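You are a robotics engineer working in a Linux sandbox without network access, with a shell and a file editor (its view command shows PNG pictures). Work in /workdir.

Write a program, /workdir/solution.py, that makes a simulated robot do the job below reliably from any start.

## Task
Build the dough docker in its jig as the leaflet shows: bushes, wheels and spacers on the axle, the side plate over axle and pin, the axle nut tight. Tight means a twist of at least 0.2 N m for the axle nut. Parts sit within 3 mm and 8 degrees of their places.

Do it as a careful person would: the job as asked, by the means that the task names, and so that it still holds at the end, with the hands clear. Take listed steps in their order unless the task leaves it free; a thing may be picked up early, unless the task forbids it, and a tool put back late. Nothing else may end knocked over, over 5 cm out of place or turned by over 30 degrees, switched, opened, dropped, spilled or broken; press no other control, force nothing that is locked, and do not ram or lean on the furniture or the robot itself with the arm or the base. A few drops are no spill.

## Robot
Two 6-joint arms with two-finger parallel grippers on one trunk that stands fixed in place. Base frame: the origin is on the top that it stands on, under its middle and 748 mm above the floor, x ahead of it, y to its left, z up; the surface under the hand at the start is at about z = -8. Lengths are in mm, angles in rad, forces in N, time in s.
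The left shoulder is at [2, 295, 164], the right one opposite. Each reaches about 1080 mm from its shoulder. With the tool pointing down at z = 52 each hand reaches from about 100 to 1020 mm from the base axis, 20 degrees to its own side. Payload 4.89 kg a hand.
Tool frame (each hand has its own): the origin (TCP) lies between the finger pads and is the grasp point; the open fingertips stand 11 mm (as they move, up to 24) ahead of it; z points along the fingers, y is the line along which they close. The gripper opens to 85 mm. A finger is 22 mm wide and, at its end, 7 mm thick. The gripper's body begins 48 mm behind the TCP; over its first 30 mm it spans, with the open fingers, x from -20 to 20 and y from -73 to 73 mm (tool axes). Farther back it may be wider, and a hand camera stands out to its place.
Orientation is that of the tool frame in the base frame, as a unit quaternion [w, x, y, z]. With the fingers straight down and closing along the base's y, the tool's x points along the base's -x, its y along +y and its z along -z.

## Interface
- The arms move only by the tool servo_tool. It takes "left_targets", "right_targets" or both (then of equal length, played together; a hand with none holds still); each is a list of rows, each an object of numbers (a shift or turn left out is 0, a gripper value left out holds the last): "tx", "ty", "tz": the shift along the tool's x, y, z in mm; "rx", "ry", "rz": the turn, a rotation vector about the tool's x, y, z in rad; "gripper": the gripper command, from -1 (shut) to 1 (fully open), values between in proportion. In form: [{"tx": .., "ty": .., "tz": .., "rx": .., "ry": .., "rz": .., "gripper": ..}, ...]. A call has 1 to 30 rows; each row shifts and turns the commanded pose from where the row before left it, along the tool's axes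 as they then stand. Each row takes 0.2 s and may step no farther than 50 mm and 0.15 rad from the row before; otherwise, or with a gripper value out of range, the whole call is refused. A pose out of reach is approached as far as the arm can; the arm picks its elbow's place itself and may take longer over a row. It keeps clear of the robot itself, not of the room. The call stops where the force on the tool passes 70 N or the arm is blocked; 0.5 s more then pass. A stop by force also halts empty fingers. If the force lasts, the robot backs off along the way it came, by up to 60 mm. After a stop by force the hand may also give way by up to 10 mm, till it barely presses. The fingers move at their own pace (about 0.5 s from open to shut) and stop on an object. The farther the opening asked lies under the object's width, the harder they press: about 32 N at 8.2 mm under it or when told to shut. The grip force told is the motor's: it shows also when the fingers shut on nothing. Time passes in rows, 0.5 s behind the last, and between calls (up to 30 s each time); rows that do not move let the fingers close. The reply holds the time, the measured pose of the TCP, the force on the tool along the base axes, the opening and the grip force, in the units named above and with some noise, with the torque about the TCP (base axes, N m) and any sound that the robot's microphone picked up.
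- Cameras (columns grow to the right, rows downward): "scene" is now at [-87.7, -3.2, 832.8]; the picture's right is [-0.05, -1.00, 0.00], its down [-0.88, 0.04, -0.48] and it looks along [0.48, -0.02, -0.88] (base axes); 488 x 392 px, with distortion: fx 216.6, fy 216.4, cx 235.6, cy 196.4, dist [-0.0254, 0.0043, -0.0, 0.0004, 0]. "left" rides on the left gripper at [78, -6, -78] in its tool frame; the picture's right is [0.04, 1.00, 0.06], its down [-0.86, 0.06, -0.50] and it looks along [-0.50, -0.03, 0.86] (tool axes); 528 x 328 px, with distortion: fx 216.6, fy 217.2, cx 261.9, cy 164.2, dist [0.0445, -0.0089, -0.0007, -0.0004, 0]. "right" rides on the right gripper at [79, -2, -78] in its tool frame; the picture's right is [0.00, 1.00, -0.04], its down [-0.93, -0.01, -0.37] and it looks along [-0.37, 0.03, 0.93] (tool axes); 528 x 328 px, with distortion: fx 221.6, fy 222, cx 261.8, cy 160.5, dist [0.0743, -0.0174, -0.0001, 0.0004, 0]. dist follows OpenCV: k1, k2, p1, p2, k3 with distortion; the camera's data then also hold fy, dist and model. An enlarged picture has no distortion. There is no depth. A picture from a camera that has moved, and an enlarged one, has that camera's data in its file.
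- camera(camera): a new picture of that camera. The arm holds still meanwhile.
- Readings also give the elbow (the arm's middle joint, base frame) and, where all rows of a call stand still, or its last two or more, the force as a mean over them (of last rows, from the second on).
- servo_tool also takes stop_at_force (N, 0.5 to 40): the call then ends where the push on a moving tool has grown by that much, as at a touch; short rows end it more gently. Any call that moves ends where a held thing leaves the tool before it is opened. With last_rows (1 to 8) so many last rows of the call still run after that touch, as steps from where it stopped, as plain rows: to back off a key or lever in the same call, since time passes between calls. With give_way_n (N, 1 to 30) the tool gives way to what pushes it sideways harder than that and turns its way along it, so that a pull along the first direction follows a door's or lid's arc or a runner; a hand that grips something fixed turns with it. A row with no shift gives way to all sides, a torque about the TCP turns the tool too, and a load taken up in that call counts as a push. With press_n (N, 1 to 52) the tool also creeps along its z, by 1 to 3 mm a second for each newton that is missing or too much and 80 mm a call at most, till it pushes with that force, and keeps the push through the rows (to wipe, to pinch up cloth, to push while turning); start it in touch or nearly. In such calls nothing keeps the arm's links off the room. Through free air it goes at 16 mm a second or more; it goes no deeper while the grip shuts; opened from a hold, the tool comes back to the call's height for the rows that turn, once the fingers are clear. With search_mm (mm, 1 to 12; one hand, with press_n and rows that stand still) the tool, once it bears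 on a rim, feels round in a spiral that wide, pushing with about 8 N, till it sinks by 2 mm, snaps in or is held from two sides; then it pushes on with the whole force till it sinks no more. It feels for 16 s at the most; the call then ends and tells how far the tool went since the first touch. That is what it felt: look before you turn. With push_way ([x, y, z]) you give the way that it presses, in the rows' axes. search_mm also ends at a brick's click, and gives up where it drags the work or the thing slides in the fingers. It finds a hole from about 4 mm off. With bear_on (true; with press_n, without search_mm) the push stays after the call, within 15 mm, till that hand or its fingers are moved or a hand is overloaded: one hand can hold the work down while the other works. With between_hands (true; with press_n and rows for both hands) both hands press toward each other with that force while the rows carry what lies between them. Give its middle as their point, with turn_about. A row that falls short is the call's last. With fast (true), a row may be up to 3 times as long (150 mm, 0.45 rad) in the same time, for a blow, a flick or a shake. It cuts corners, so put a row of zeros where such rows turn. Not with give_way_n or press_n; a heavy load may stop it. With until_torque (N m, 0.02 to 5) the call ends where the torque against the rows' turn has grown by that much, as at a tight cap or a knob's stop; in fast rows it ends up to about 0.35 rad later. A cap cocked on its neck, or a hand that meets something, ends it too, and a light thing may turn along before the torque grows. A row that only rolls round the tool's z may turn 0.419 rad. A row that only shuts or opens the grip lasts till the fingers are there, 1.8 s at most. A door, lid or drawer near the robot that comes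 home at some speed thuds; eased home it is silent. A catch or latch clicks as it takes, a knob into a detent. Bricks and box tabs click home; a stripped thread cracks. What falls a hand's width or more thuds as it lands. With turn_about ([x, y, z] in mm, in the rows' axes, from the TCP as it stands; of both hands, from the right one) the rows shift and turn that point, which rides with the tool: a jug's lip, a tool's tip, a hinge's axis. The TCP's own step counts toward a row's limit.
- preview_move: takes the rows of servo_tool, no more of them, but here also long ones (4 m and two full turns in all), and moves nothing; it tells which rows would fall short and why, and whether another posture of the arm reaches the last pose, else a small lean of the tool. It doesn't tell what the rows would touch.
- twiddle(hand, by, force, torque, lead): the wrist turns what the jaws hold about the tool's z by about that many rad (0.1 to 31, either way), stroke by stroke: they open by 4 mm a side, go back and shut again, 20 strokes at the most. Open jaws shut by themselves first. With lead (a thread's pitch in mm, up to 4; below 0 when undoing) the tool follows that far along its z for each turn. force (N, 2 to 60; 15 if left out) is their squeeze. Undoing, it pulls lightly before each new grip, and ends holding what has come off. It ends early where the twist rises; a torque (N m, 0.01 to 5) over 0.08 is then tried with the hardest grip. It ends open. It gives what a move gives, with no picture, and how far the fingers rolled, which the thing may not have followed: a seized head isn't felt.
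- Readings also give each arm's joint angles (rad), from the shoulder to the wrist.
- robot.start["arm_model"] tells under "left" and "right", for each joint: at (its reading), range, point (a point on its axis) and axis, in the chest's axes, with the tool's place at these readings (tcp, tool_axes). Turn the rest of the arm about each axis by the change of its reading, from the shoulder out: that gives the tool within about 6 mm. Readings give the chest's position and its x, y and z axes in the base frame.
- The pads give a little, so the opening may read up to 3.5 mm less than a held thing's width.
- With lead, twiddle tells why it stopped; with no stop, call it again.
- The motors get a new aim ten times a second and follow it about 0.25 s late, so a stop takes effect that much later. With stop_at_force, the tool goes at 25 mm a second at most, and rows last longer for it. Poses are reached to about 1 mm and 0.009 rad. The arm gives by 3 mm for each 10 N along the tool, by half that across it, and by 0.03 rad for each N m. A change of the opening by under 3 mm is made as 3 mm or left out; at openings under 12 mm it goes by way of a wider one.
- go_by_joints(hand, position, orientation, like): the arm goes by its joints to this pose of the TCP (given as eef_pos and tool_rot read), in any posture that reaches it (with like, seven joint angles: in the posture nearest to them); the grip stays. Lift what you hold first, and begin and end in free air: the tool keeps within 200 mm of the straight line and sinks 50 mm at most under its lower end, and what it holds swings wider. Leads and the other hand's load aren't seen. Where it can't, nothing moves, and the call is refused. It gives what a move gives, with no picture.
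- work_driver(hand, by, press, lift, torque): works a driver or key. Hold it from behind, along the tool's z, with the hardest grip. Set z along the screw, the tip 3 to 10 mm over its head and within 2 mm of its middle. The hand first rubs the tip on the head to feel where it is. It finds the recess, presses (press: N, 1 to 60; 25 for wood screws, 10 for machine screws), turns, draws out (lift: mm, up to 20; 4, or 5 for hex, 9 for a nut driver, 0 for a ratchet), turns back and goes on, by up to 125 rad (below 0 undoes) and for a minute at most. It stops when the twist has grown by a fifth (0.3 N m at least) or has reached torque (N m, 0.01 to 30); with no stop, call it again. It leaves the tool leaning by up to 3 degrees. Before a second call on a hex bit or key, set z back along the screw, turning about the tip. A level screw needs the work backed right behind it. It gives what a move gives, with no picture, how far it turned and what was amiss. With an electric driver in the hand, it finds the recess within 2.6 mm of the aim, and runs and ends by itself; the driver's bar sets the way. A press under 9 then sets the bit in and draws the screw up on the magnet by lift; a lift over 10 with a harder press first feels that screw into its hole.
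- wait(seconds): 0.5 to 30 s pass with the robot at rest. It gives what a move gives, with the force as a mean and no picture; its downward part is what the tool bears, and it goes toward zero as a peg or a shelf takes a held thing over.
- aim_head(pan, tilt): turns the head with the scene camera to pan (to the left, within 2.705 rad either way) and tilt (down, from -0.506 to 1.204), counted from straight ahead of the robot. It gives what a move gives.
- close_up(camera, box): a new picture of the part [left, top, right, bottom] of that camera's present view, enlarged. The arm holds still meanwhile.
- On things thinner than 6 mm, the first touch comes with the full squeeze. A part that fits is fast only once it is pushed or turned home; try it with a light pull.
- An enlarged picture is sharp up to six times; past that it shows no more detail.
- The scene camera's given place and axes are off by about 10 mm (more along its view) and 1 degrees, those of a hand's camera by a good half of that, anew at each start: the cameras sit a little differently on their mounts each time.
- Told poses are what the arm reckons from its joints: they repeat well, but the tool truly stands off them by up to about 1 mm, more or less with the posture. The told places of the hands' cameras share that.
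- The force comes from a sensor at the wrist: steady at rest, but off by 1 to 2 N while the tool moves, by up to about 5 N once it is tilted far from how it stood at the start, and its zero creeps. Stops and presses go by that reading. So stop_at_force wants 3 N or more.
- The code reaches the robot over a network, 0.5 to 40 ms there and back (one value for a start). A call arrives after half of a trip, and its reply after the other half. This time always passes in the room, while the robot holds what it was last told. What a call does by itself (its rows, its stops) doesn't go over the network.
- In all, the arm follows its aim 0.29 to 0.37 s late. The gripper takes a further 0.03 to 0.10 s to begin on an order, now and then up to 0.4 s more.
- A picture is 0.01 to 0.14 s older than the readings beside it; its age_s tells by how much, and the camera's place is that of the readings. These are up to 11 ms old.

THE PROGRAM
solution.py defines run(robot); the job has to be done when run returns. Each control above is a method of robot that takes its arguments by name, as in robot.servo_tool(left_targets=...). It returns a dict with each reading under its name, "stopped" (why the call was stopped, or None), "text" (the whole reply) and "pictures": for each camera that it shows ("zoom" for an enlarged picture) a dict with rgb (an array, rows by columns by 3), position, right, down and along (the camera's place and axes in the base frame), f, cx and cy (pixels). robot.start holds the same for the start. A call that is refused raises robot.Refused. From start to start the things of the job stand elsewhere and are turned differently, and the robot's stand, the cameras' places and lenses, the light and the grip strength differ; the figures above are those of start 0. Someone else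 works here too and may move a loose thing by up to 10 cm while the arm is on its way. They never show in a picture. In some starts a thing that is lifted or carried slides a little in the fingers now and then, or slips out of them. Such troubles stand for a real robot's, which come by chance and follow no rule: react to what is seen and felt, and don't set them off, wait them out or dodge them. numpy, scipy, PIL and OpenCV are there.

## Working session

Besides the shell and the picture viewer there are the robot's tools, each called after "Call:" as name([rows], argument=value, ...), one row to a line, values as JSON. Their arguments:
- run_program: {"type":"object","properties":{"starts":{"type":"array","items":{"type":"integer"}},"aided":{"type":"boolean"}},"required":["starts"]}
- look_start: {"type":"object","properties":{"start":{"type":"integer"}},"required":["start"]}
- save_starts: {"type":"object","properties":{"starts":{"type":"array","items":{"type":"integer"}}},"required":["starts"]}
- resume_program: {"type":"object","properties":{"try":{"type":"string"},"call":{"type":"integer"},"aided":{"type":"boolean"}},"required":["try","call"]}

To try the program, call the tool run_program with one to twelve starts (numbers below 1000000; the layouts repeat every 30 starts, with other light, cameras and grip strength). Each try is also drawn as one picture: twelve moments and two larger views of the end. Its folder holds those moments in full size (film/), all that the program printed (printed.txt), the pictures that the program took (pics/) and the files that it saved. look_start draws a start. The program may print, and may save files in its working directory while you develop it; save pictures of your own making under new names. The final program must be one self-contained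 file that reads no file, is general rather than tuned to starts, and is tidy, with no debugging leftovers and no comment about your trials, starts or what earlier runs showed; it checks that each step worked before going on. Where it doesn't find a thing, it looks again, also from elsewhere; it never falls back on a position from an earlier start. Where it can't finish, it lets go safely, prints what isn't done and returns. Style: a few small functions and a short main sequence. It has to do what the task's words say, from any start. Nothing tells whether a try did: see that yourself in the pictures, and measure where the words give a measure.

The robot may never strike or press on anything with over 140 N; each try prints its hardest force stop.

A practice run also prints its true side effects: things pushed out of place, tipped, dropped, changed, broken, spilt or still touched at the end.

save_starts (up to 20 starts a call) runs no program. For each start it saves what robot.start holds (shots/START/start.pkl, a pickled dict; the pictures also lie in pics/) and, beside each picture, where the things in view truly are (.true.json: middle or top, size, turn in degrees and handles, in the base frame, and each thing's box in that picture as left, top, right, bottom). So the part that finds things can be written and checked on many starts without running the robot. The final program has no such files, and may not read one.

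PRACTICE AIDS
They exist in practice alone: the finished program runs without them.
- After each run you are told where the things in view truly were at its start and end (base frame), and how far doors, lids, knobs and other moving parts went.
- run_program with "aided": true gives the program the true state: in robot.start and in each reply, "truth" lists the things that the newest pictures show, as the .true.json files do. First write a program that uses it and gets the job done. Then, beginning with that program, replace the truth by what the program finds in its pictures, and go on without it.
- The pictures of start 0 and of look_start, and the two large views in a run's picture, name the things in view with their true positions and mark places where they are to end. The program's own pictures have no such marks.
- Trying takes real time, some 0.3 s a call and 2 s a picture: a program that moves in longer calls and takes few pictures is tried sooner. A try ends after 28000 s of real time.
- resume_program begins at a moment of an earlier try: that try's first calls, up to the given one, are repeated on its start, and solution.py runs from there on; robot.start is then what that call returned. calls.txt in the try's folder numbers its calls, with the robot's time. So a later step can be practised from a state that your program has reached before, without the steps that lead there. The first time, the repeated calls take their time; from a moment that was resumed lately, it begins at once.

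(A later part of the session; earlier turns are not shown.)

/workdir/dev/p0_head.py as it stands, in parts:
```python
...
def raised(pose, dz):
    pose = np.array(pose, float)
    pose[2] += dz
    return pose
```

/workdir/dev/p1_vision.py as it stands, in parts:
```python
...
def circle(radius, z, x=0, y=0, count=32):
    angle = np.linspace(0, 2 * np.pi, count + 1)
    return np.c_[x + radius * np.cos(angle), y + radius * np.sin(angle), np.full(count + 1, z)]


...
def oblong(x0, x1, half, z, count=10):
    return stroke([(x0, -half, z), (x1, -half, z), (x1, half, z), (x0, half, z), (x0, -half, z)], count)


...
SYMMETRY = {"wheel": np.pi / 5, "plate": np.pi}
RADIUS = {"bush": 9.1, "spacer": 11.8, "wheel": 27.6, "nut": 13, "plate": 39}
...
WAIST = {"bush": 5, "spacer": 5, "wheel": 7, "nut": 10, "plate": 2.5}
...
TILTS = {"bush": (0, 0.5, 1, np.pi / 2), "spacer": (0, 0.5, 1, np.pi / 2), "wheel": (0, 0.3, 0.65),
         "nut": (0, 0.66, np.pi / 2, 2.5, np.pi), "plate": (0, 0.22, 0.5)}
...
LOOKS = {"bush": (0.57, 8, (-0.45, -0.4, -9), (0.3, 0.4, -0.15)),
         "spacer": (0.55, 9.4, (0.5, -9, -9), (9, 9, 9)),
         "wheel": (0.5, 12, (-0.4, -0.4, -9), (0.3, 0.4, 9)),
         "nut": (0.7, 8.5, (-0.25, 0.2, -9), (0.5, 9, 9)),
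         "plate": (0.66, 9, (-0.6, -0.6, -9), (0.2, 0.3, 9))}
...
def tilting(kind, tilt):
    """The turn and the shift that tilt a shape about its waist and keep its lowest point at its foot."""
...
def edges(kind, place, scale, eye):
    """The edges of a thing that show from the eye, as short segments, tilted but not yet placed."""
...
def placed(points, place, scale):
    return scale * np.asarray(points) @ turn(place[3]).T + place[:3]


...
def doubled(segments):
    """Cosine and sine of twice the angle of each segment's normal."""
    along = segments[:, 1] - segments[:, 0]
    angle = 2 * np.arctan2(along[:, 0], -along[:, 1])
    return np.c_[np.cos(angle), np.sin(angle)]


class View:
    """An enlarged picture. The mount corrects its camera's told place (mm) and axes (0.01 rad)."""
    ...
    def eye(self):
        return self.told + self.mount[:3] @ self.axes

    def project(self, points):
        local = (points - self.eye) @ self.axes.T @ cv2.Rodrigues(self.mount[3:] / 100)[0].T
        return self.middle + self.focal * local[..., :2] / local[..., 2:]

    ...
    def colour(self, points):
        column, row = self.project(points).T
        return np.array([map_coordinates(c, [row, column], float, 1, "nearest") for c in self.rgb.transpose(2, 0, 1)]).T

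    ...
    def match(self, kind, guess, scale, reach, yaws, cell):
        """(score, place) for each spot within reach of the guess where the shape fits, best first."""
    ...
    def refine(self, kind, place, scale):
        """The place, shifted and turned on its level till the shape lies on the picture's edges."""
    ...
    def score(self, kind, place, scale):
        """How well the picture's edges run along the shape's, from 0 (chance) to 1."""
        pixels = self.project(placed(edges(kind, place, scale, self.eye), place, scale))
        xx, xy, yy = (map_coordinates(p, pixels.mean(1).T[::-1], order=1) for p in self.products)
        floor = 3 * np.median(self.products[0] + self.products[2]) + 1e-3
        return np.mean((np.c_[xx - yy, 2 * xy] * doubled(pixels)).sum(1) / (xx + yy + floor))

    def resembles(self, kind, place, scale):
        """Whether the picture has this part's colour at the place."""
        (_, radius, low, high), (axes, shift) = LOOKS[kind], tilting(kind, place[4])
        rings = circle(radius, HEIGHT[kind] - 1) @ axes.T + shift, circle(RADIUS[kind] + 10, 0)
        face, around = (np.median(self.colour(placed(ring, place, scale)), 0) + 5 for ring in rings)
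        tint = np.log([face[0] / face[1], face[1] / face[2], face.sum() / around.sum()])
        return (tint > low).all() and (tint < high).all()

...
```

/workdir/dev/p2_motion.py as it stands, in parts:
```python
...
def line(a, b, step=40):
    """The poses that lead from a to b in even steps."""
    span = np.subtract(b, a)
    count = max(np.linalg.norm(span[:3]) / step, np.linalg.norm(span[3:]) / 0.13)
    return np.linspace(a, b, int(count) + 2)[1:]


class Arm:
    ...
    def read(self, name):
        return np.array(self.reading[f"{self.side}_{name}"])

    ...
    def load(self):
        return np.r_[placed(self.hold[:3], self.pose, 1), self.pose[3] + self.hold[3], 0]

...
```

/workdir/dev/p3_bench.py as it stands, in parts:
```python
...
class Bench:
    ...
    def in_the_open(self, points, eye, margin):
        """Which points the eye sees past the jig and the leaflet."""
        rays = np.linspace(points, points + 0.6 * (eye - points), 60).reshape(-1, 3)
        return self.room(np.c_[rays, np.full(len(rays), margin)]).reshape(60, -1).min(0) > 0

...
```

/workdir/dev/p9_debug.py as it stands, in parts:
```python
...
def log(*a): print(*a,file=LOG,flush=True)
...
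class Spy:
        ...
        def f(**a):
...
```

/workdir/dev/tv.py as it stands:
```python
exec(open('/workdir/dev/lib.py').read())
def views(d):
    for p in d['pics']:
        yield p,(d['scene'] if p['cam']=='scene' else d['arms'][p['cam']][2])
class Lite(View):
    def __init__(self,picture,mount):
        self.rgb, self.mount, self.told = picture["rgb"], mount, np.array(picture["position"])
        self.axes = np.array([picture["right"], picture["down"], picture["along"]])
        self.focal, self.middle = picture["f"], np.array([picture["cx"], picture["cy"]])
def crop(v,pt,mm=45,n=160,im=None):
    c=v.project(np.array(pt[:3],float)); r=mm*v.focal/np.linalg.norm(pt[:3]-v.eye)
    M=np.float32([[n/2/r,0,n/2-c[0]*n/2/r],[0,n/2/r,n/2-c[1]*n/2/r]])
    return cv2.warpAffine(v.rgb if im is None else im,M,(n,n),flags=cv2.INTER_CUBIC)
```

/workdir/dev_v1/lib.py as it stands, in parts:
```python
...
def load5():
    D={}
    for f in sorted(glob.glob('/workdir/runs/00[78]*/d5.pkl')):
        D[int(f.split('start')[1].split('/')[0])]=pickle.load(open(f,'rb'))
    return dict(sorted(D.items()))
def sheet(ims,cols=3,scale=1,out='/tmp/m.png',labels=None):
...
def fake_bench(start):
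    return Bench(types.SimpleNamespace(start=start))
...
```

View /tmp/m.png

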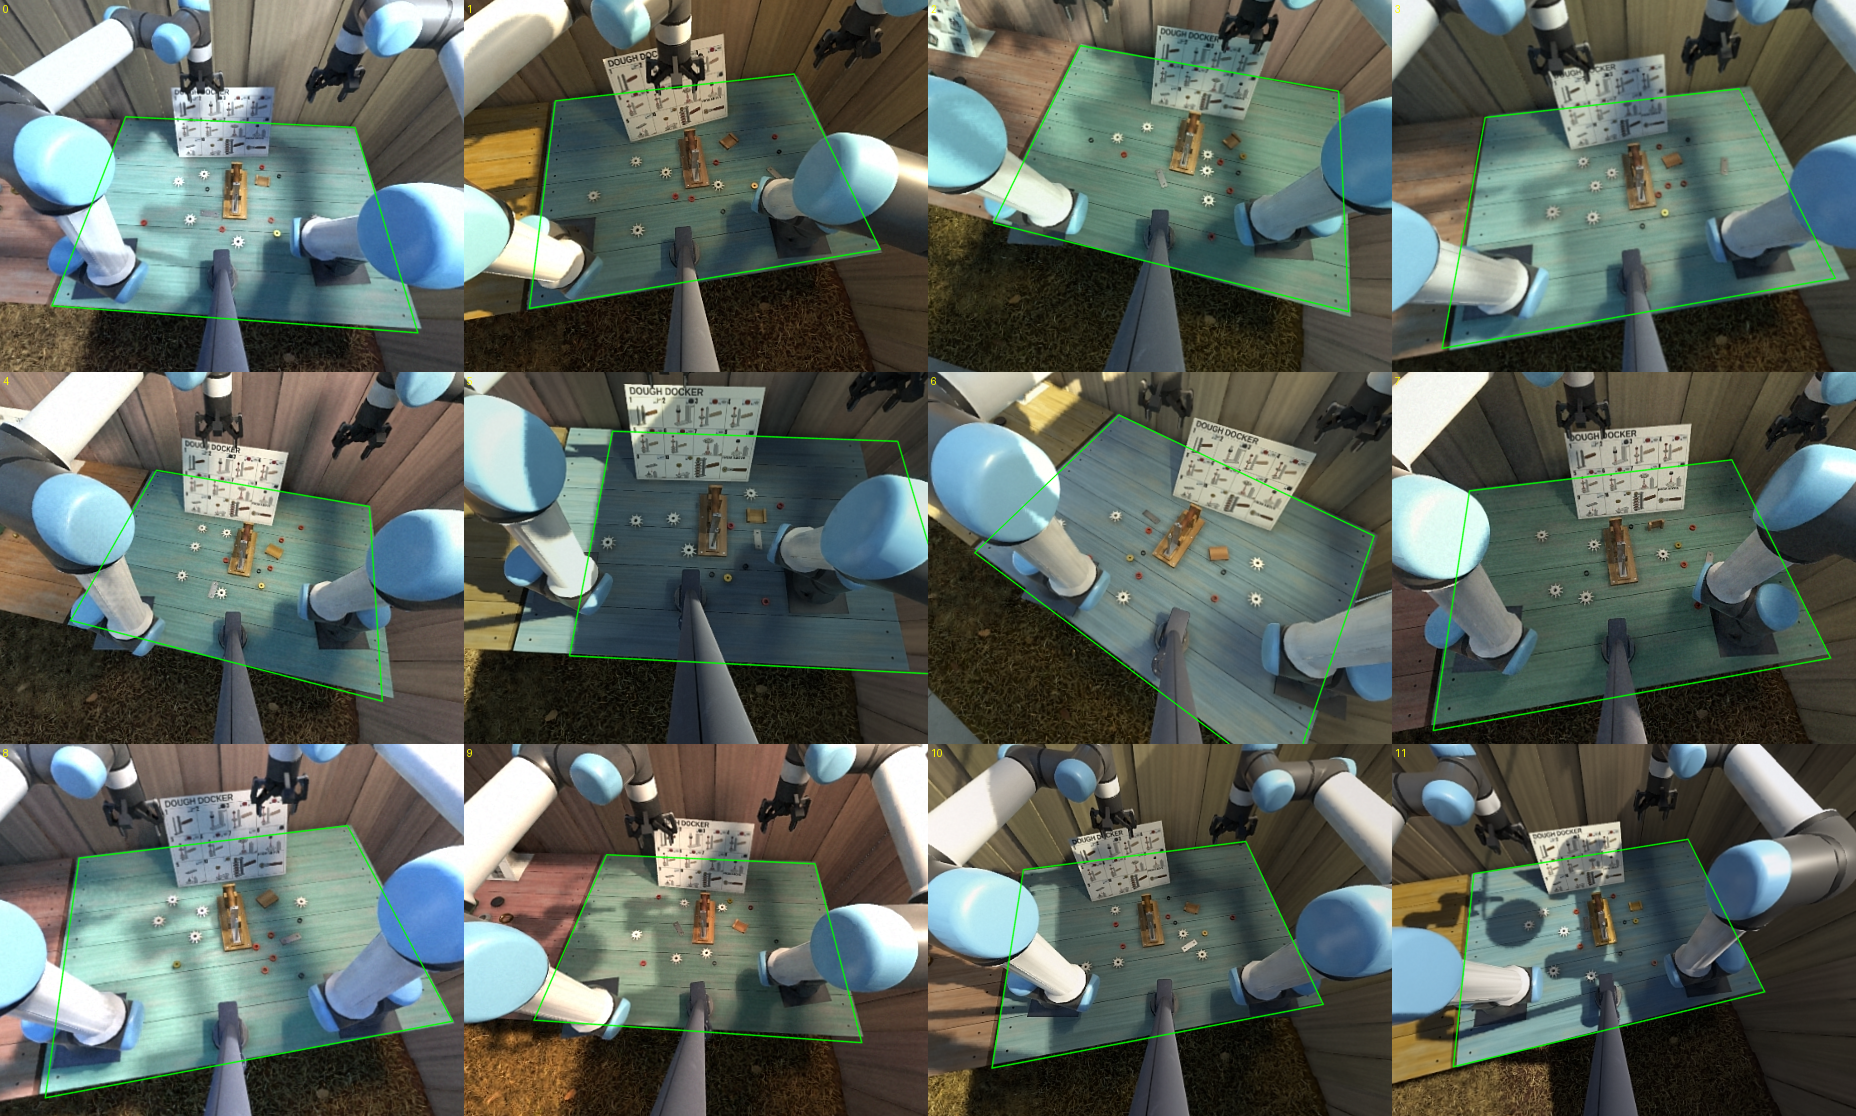

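```bash
cd /workdir; python3 - <<'E'
exec(open('/workdir/dev/tv.py').read())
import json
def contrast(view,place,band,w,T=(448,615)):
    tints=[np.log(view.colour(placed(oblong(-T[0]-d,T[0]+d,T[1]+d,0,40),place,1))+5)@w for d in (-band,band)]
    return np.clip(tints[0]-tints[1],-0.2,0.2).mean()
for k in range(12):
    s=pickle.load(open(f'shots/{k}/start.pkl','rb')); p=dict(s['pictures']['scene'])
    j=json.load(open(f'shots/{k}/pics/000_scene.json')); K=np.array([[p['f'],0,p['cx']],[0,p['f'],p['cy']],[0,0,1]])
    p['rgb']=cv2.undistort(p['rgb'],K,np.array(j['dist']))[10:-10,12:-12]; p['cx']-=12; p['cy']-=10
    v=View(p,np.zeros(6)); out=[]
    for w in ([-1,1,0],[-1,.75,.25],[-1,.5,.5]):
      place=np.array([340,0,-5,0,0.])
      for band in (25,12):
        places=[place+band*np.array([x,y,0,yaw/400,0]) for x,y,yaw in itertools.product(range(-5,6),repeat=3)]
        place=max(places,key=lambda p:contrast(v,p,band,w))
      out.append((place[[0,1,3]],float(round(contrast(v,place,12,w),2))))
    print(k,*[f'{a} {b}' for a,b in out])
E
```

```text
0 [315.  -75.   -0.1] 0.11 [315.  -75.   -0.1] 0.11 [315.  -75.   -0.1] 0.11
1 [352.   -62.     0.06] 0.14 [352.   -62.     0.06] 0.14 [353.   -63.     0.06] 0.14
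2 [365.   -87.    -0.22] 0.12 [365.   -87.    -0.22] 0.12 [365.   -87.    -0.22] 0.12
3 [365.   -63.     0.03] 0.11 [365.   -63.     0.03] 0.11 [365.   -63.     0.03] 0.11
4 [353.   -25.    -0.19] 0.1 [353.   -25.    -0.19] 0.1 [353.   -25.    -0.19] 0.1
5 [278.   -63.    -0.03] 0.11 [278.   -63.    -0.03] 0.11 [278.   -75.    -0.03] 0.11
6 [327.    63.    -0.25] 0.11 [327.    63.    -0.25] 0.12 [327.    63.    -0.25] 0.12
7 [327.  -12.    0.1] 0.11 [327.  -12.    0.1] 0.11 [327.  -12.    0.1] 0.11
8 [390.   -63.     0.03] 0.14 [390.   -63.     0.03] 0.14 [390.   -63.     0.03] 0.14
9 [390.   -38.    -0.15] 0.13 [390.   -38.    -0.16] 0.14 [390.   -38.    -0.16] 0.14
10 [340.    75.     0.16] 0.1 [340.    75.     0.16] 0.1 [340.    75.     0.16] 0.1
11 [340.    25.     0.09] 0.11 [340.    25.     0.09] 0.11 [328.    25.     0.09] 0.12
```

```bash
cd /workdir; cat > dev/cand.py <<'E'
import os; os.environ['OMP_NUM_THREADS']='1'
exec(open('/workdir/dev/tv.py').read())
cv2.setNumThreads(1)
from multiprocessing import Pool
def jobs():
    for k,d in load5().items():
        T={(t['name'],tuple(t['centre'])):t for tt in d['truth'] if tt for t in tt}
        if not T: continue
        for tag,p in d['pics']:
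            if tag[0]=='cell' and tag[3]==1: yield (f'd{k}',p,np.zeros(6),np.array([tag[1],tag[2],d['fix']['jig'][0][2]]),d['fix']['jig'][1],list(T.values()),d['fix'])
    for r,calls in (('013_start2',[range(155,178),range(345,375)]),('013_start6',[range(141,157),range(437,458),range(858,880)])):
        d=pickle.load(open(f'/workdir/runs/{r}/dbg.pkl','rb')); z=d['fix']['jig'][0][2]
        for p,m in views(d):
            if any(p['call'] in c for c in calls):
                v=Lite(p,m); ray=np.r_[(np.array(p['rgb'].shape[1::-1])/2-v.middle)/v.focal,1]@v.axes
                c=v.eye+ray*(z-v.eye[2])/ray[2]; c[:2]=np.round((c[:2]-[30,0])/240)*240+[30,0]
                yield (f'{r[-1]}c{p["call"]}{p["cam"][0]}',p,m,c,d['fix']['jig'][1],p['truth'] or [],d['fix'])
def work(j):
    name,p,m,middle,scale,T,fix=j; v=View(p,m); out=[]
    for kind in TILTS:
        for tilt in TILTS[kind]:
            askew,guess=0<tilt<np.pi,np.r_[middle,0,tilt]
            yaws=np.arange(0,2*np.pi if askew else SYMMETRY.get(kind,0.01),(0.16 if askew else 0.08) if kind in SYMMETRY else 0.2)
            try: peaks=v.match(kind,guess,scale,140,yaws,0.8)
            except Exception as e: print(name,e); continue
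            for fit,place in peaks:
                if fit<0.25: continue
                place=v.refine(kind,place,scale); out.append((kind,fit,v.score(kind,place,scale),place))
    return j,out
with Pool(2) as P: R=P.map(work,list(jobs()),1)
pickle.dump(R,open('/workdir/dev/cand.pkl','wb')); print(len(R))
E
time python3 dev/cand.py
```

```text
Still running in the background as job /tmp/bash_jobs.1000/68c1d659c4ec (pid 3784).
```

```bash
cd /workdir; cat /tmp/bash_jobs.1000/68c1d659c4ec/stdout | tail; cat > dev/feat.py <<'E'
exec(open('/workdir/dev/tv.py').read())
R=pickle.load(open('/workdir/dev/cand.pkl','rb'))
NAME={'end bush':'bush','spacer ring':'spacer','pin wheel':'wheel','axle nut':'nut','side plate':'plate'}
b=fake_bench(pickle.load(open('/workdir/shots/0/start.pkl','rb')))
C=[]
for n,((name,p,m,middle,scale,T,fix),out) in enumerate(R):
    v=Lite(p,m); b.fixtures=fix
    for kind,fit,score,place in out:
        if score<0.3: continue
        axes,shift=tilting(kind,place[4])
        ring=circle(LOOKS[kind][1],WAIST[kind])@axes.T+shift; c=ring[:-1].mean(0)
        face=np.log(v.colour(placed(ring,place,scale))+5); around=np.log(v.colour(placed(c+circle(RADIUS[kind]+8,0),place,scale))+5)
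        near=[(np.hypot(*(np.array(t['centre'][:2])-place[:2])),t['tilt']) for t in T if NAME.get(t['name'])==kind]
        dist,tt=min(near) if near else (999,0)
        C.append(dict(n=n,name=name,kind=kind,fit=fit,score=score,place=place,face=face,around=around,dist=dist,tt=tt,open=bool(b.in_the_open(raised(place,26)[:3],v.eye,0)),old=v.resembles(kind,place,scale)))
pickle.dump(C,open('/workdir/dev/feat.pkl','wb')); print(len(C))
E
time python3 dev/feat.py
```

```text
249
23198
real	0m15.185s
user	0m11.815s
sys	0m0.268s
```

```bash
cd /workdir; cat > dev/an.py <<'E'
exec(open('/workdir/dev/tv.py').read())
C=pickle.load(open('/workdir/dev/feat.pkl','rb'))
DIR={'nut':[0.2,0.8,-1],'spacer':[1,-1,0],'bush':[-1/3]*3,'wheel':[1/3]*3,'plate':[1,-1,0]}
for c in C:
    w=np.array(DIR[c['kind']]); c['so']=np.percentile(c['face']@w,25)-np.percentile(c['around']@w,75); f=np.median(c['face'],0); c['rg']=f[0]-f[1]; c['gb']=f[1]-f[2]
def best(L):
    o={}
    for c in sorted(L,key=lambda c:c['score']): o[(c['n'],round(c['place'][0]/60),round(c['place'][1]/60))]=c
    return list(o.values())
E
python3 - <<'E'
exec(open('/workdir/dev/an.py').read())
import matplotlib; matplotlib.use('Agg'); import matplotlib.pyplot as plt
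E
python3 - <<'E'
exec(open('/workdir/dev/an.py').read())
ims=[]
for kind in DIR:
    im=np.full((500,600,3),255,np.uint8)
    P=lambda s,o:(int((s-0.3)/0.7*600),int(400-o*300))
    for s in np.arange(0.3,1,0.1): cv2.line(im,P(s,-1),P(s,2),(220,220,220))
    for o in np.arange(-0.2,1.3,0.2): cv2.line(im,P(0,o),P(1,o),(220,220,220) if abs(o)>0.01 else (0,0,0))
    L=[c for c in C if c['kind']==kind and c['open']]
    for c in L:
        if c['dist']>45: cv2.circle(im,P(c['score'],c['so']),2,(255,0,0) if c['place'][4] else (255,160,0),-1)
    o={}
    for c in sorted([c for c in L if c['dist']<30],key=lambda c:c['score']):
        if not any(d['n']==c['n'] and d['score']>c['score'] and np.linalg.norm((d['place']-c['place'])[:2])<45 for d in L): cv2.circle(im,P(c['score'],c['so']),3,(0,0,255) if 3<c['tt']<177 else (0,170,0),-1)
    cv2.putText(im,kind,(10,20),0,0.7,(0,0,0)); ims.append(im)
sheet(ims,3)
E
```

```text
Traceback (most recent call last):
  File "<stdin>", line 2, in <module>
ModuleNotFoundError: No module named 'matplotlib'
```

View /tmp/m.png

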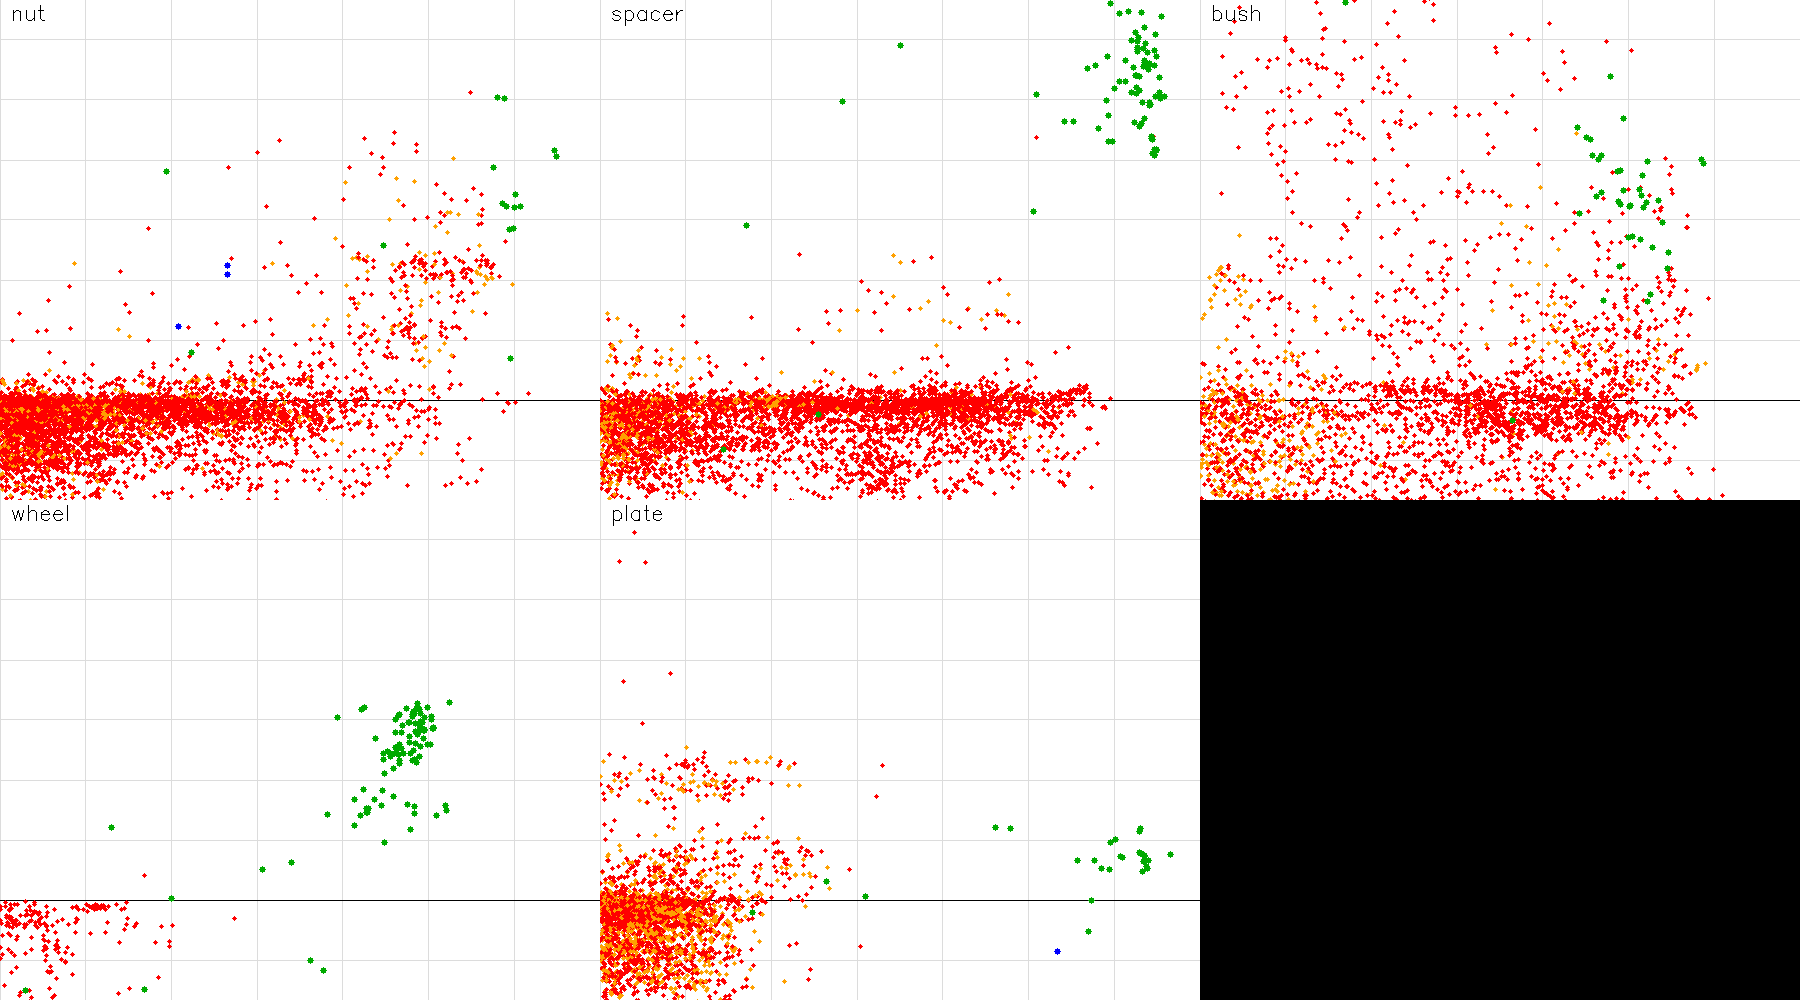

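```bash
cd /workdir; python3 - <<'E'
exec(open('/workdir/dev/an.py').read())
R=pickle.load(open('/workdir/dev/cand.pkl','rb'))
for kind in DIR:
    L=[c for c in best([c for c in C if c['kind']==kind and c['dist']<30]) if c['score']>0.7 or 3<c['tt']<177]
    print(kind,len(L),*[(k,np.percentile([c[k] for c in L],[0,5,50,95,100])) for k in ('rg','gb','so','score','fit')])
ims=[];lab=[]
for kind,ok in (('nut',lambda c:-0.25<c['rg']<0.5 and c['gb']>0.2 and c['so']>0.12 and c['score']>0.4),('spacer',lambda c:c['rg']>0.5 and c['so']>0.12 and c['score']>0.4),('bush',lambda c:-0.45<c['rg']<0.3 and abs(c['gb'])<0.4 and c['so']>0.25 and c['score']>0.55)):
    L=best([c for c in C if c['kind']==kind and c['dist']>45 and c['open'] and ok(c)]); print(kind,len(L))
    for c in sorted(L,key=lambda c:-c['score'])[:60]:
        j=R[c['n']][0]; v=Lite(j[1],j[2])
        ims.append(crop(v,raised(c['place'],8),n=130)); lab.append('%s %s %.1f\n%.2f %.2f\n%d %d'%(c['name'],kind,c['place'][4],c['score'],c['so'],*c['place'][:2]))
sheet(ims,14,labels=lab)
E
```

```text
nut 22 ('rg', array([-0.07, -0.02,  0.12,  0.24,  0.28])) ('gb', array([0.3 , 0.43, 0.69, 0.99, 1.01])) ('so', array([0.14, 0.25, 0.64, 1.  , 1.01])) ('score', array([0.51, 0.51, 0.88, 0.94, 0.95])) ('fit', array([0.59, 0.62, 0.87, 0.92, 0.95]))
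spacer 80 ('rg', array([0.64, 0.74, 0.92, 1.21, 1.34])) ('gb', array([-0.12, -0.03,  0.34,  0.67,  0.91])) ('so', array([0.63, 0.83, 1.04, 1.29, 1.42])) ('score', array([0.72, 0.81, 0.93, 0.95, 0.96])) ('fit', array([0.65, 0.79, 0.93, 0.95, 0.96]))
bush 40 ('rg', array([-0.25, -0.22, -0.11,  0.01,  0.08])) ('gb', array([-0.21, -0.13,  0.04,  0.12,  0.2 ])) ('so', array([0.33, 0.35, 0.68, 1.  , 1.08])) ('score', array([0.73, 0.74, 0.8 , 0.85, 0.89])) ('fit', array([0.71, 0.72, 0.77, 0.84, 0.86]))
wheel 93 ('rg', array([-0.11, -0.05, -0.  ,  0.04,  0.04])) ('gb', array([-0.  ,  0.01,  0.1 ,  0.16,  0.18])) ('so', array([0.19, 0.28, 0.52, 0.64, 0.66])) ('score', array([0.71, 0.73, 0.78, 0.81, 0.82])) ('fit', array([0.44, 0.71, 0.78, 0.83, 0.85]))
plate 26 ('rg', array([-0.16, -0.08,  0.02,  0.05,  0.06])) ('gb', array([-0.09, -0.02,  0.05,  0.09,  0.11])) ('so', array([-0.17, -0.08,  0.14,  0.24,  0.24])) ('score', array([0.76, 0.79, 0.92, 0.94, 0.97])) ('fit', array([0.66, 0.74, 0.89, 0.94, 0.95]))
nut 32
spacer 1
bush 143
```

View /tmp/m.png

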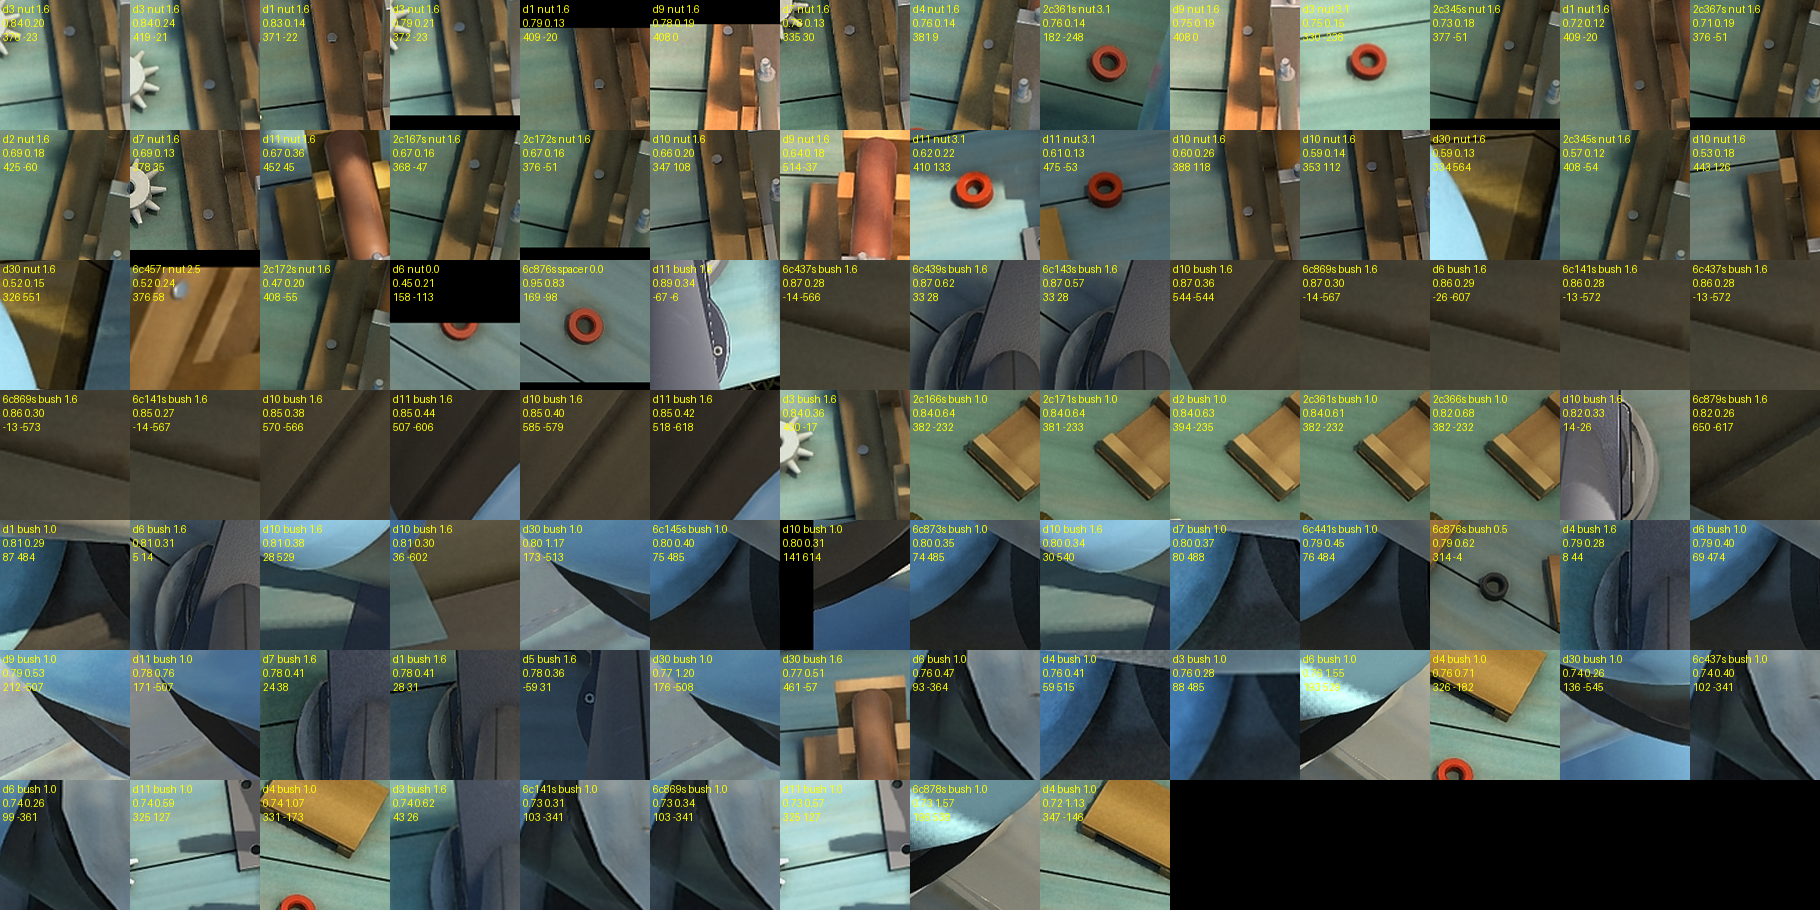

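```bash
cd /workdir; cat > dev/feat2.py <<'E'
exec(open('/workdir/dev/tv.py').read())
R=pickle.load(open('/workdir/dev/cand.pkl','rb')); C=pickle.load(open('/workdir/dev/feat.pkl','rb')); last=-1
for c in C:
    j=R[c['n']][0]
    if c['n']!=last: v=View(j[1],j[2]); last=c['n']; floor=3*np.median(v.products[0]+v.products[2])+1e-3
    kind,place,scale=c['kind'],c['place'],j[4]
    pixels=v.project(placed(edges(kind,place,scale,v.eye),place,scale))
    xx,xy,yy=(map_coordinates(p,pixels.mean(1).T[::-1],order=1) for p in v.products); d=doubled(pixels)
    s=(np.c_[xx-yy,2*xy]*d).sum(1)/(xx+yy+floor)
    w=np.maximum(circle(1,0,count=8)[1:,:2]@d.T,0)**2*np.linalg.norm(pixels[:,1]-pixels[:,0],axis=1)
    c['dirs']=(w@s)/w.sum(1); c['weak']=c['dirs'].min(); c['bal']=c['dirs'].mean()
pickle.dump(C,open('/workdir/dev/feat.pkl','wb'))
E
python3 dev/feat2.py; python3 - <<'E'
exec(open('/workdir/dev/an.py').read())
ims=[]
OK={'nut':lambda c:-0.25<c['rg']<0.45 and c['gb']>0.2,'spacer':lambda c:c['rg']>0.5,'bush':lambda c:-0.45<c['rg']<0.3 and abs(c['gb'])<0.4 and c['so']>0.1,'wheel':lambda c:c['old'],'plate':lambda c:c['old']}
for kind in ['nut','nut2','spacer','bush','wheel','plate']:
    im=np.full((500,600,3),255,np.uint8); yk='so' if kind=='nut2' else 'weak'; kind=kind.strip('2')
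    P=lambda s,o:(int((s-0.3)/0.7*600),int(400-o*400))
    for s in np.arange(0.3,1,0.1): cv2.line(im,P(s,-1),P(s,2),(220,220,220))
    for o in np.arange(-0.2,1.3,0.2): cv2.line(im,P(0,o),P(1,o),(220,220,220) if abs(o)>0.01 else (0,0,0))
    L=[c for c in C if c['kind']==kind and c['open'] and OK[kind](c)]
    for c in L:
        if c['dist']>45: cv2.circle(im,P(c['bal'],c[yk]),2,(255,0,0) if c['place'][4] else (255,160,0),-1)
    for c in [c for c in L if c['dist']<30]:
        if not any(d['n']==c['n'] and d['bal']>c['bal'] and np.linalg.norm((d['place']-c['place'])[:2])<45 for d in L): cv2.circle(im,P(c['bal'],c[yk]),3,(0,0,255) if 3<c['tt']<177 else (0,170,0),-1)
    cv2.putText(im,kind+' '+yk,(10,20),0,0.7,(0,0,0)); ims.append(im)
sheet(ims,3)
E
```

```text
/workdir/dev/feat2.py:11: RuntimeWarning: invalid value encountered in divide
  c['dirs']=(w@s)/w.sum(1); c['weak']=c['dirs'].min(); c['bal']=c['dirs'].mean()
Traceback (most recent call last):
  File "<stdin>", line 11, in <module>
  File "<stdin>", line 6, in <lambda>
ValueError: cannot convert float NaN to integer
```

View /tmp/m.png

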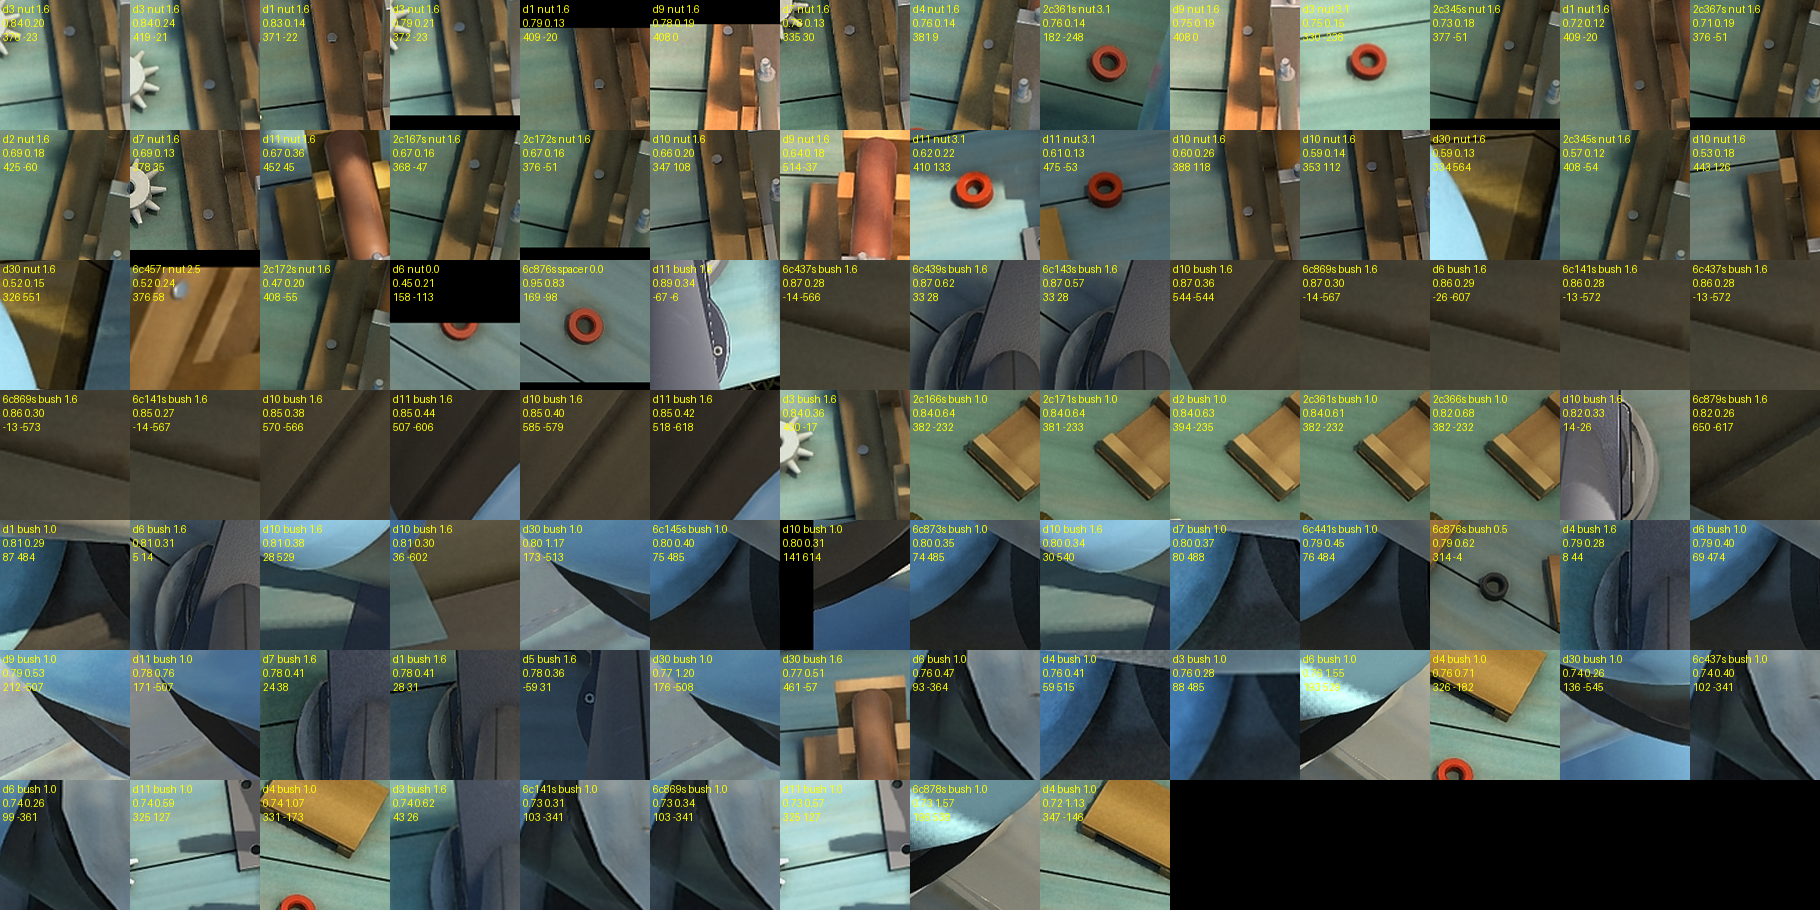

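```bash
cd /workdir; sed -i 's/np.maximum(circle(1,0,count=8)\[1:,:2\]@d.T,0)\*\*2/(1+circle(1,0,count=8)[1:,:2]@d.T)**3/' dev/feat2.py; python3 dev/feat2.py; cat > dev/pl.py <<'E'
exec(open('/workdir/dev/an.py').read())
ims=[]
OK={'nut':lambda c:-0.25<c['rg']<0.45 and c['gb']>0.2,'spacer':lambda c:c['rg']>0.5,'bush':lambda c:-0.45<c['rg']<0.3 and abs(c['gb'])<0.4 and c['so']>0.1,'wheel':lambda c:c['old'],'plate':lambda c:c['old']}
for kind in ['nut','nut2','spacer','bush','wheel','plate']:
    im=np.full((500,600,3),255,np.uint8); yk='so' if kind=='nut2' else 'weak'; kind=kind.strip('2')
    P=lambda s,o:(int(s*600),int(400-o*400))
    for s in np.arange(0,1,0.1): cv2.line(im,P(s,-1),P(s,2),(220,220,220))
    for o in np.arange(-0.2,1.3,0.2): cv2.line(im,P(0,o),P(1,o),(220,220,220) if abs(o)>0.01 else (0,0,0))
    L=[c for c in C if c['kind']==kind and c['open'] and OK[kind](c)]
    for c in L:
        if c['dist']>45: cv2.circle(im,P(c['bal'],c[yk]),2,(255,0,0) if c['place'][4] else (255,160,0),-1)
    for c in [c for c in L if c['dist']<30]:
        if not any(d['n']==c['n'] and d['bal']>c['bal'] and np.linalg.norm((d['place']-c['place'])[:2])<45 for d in L): cv2.circle(im,P(c['bal'],c[yk]),3,(0,0,255) if 3<c['tt']<177 else (0,170,0),-1)
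    cv2.putText(im,kind+' '+yk,(10,20),0,0.7,(0,0,0)); ims.append(im)
sheet(ims,3,0.8)
E
python3 dev/pl.py
```

```text
(no output)
```

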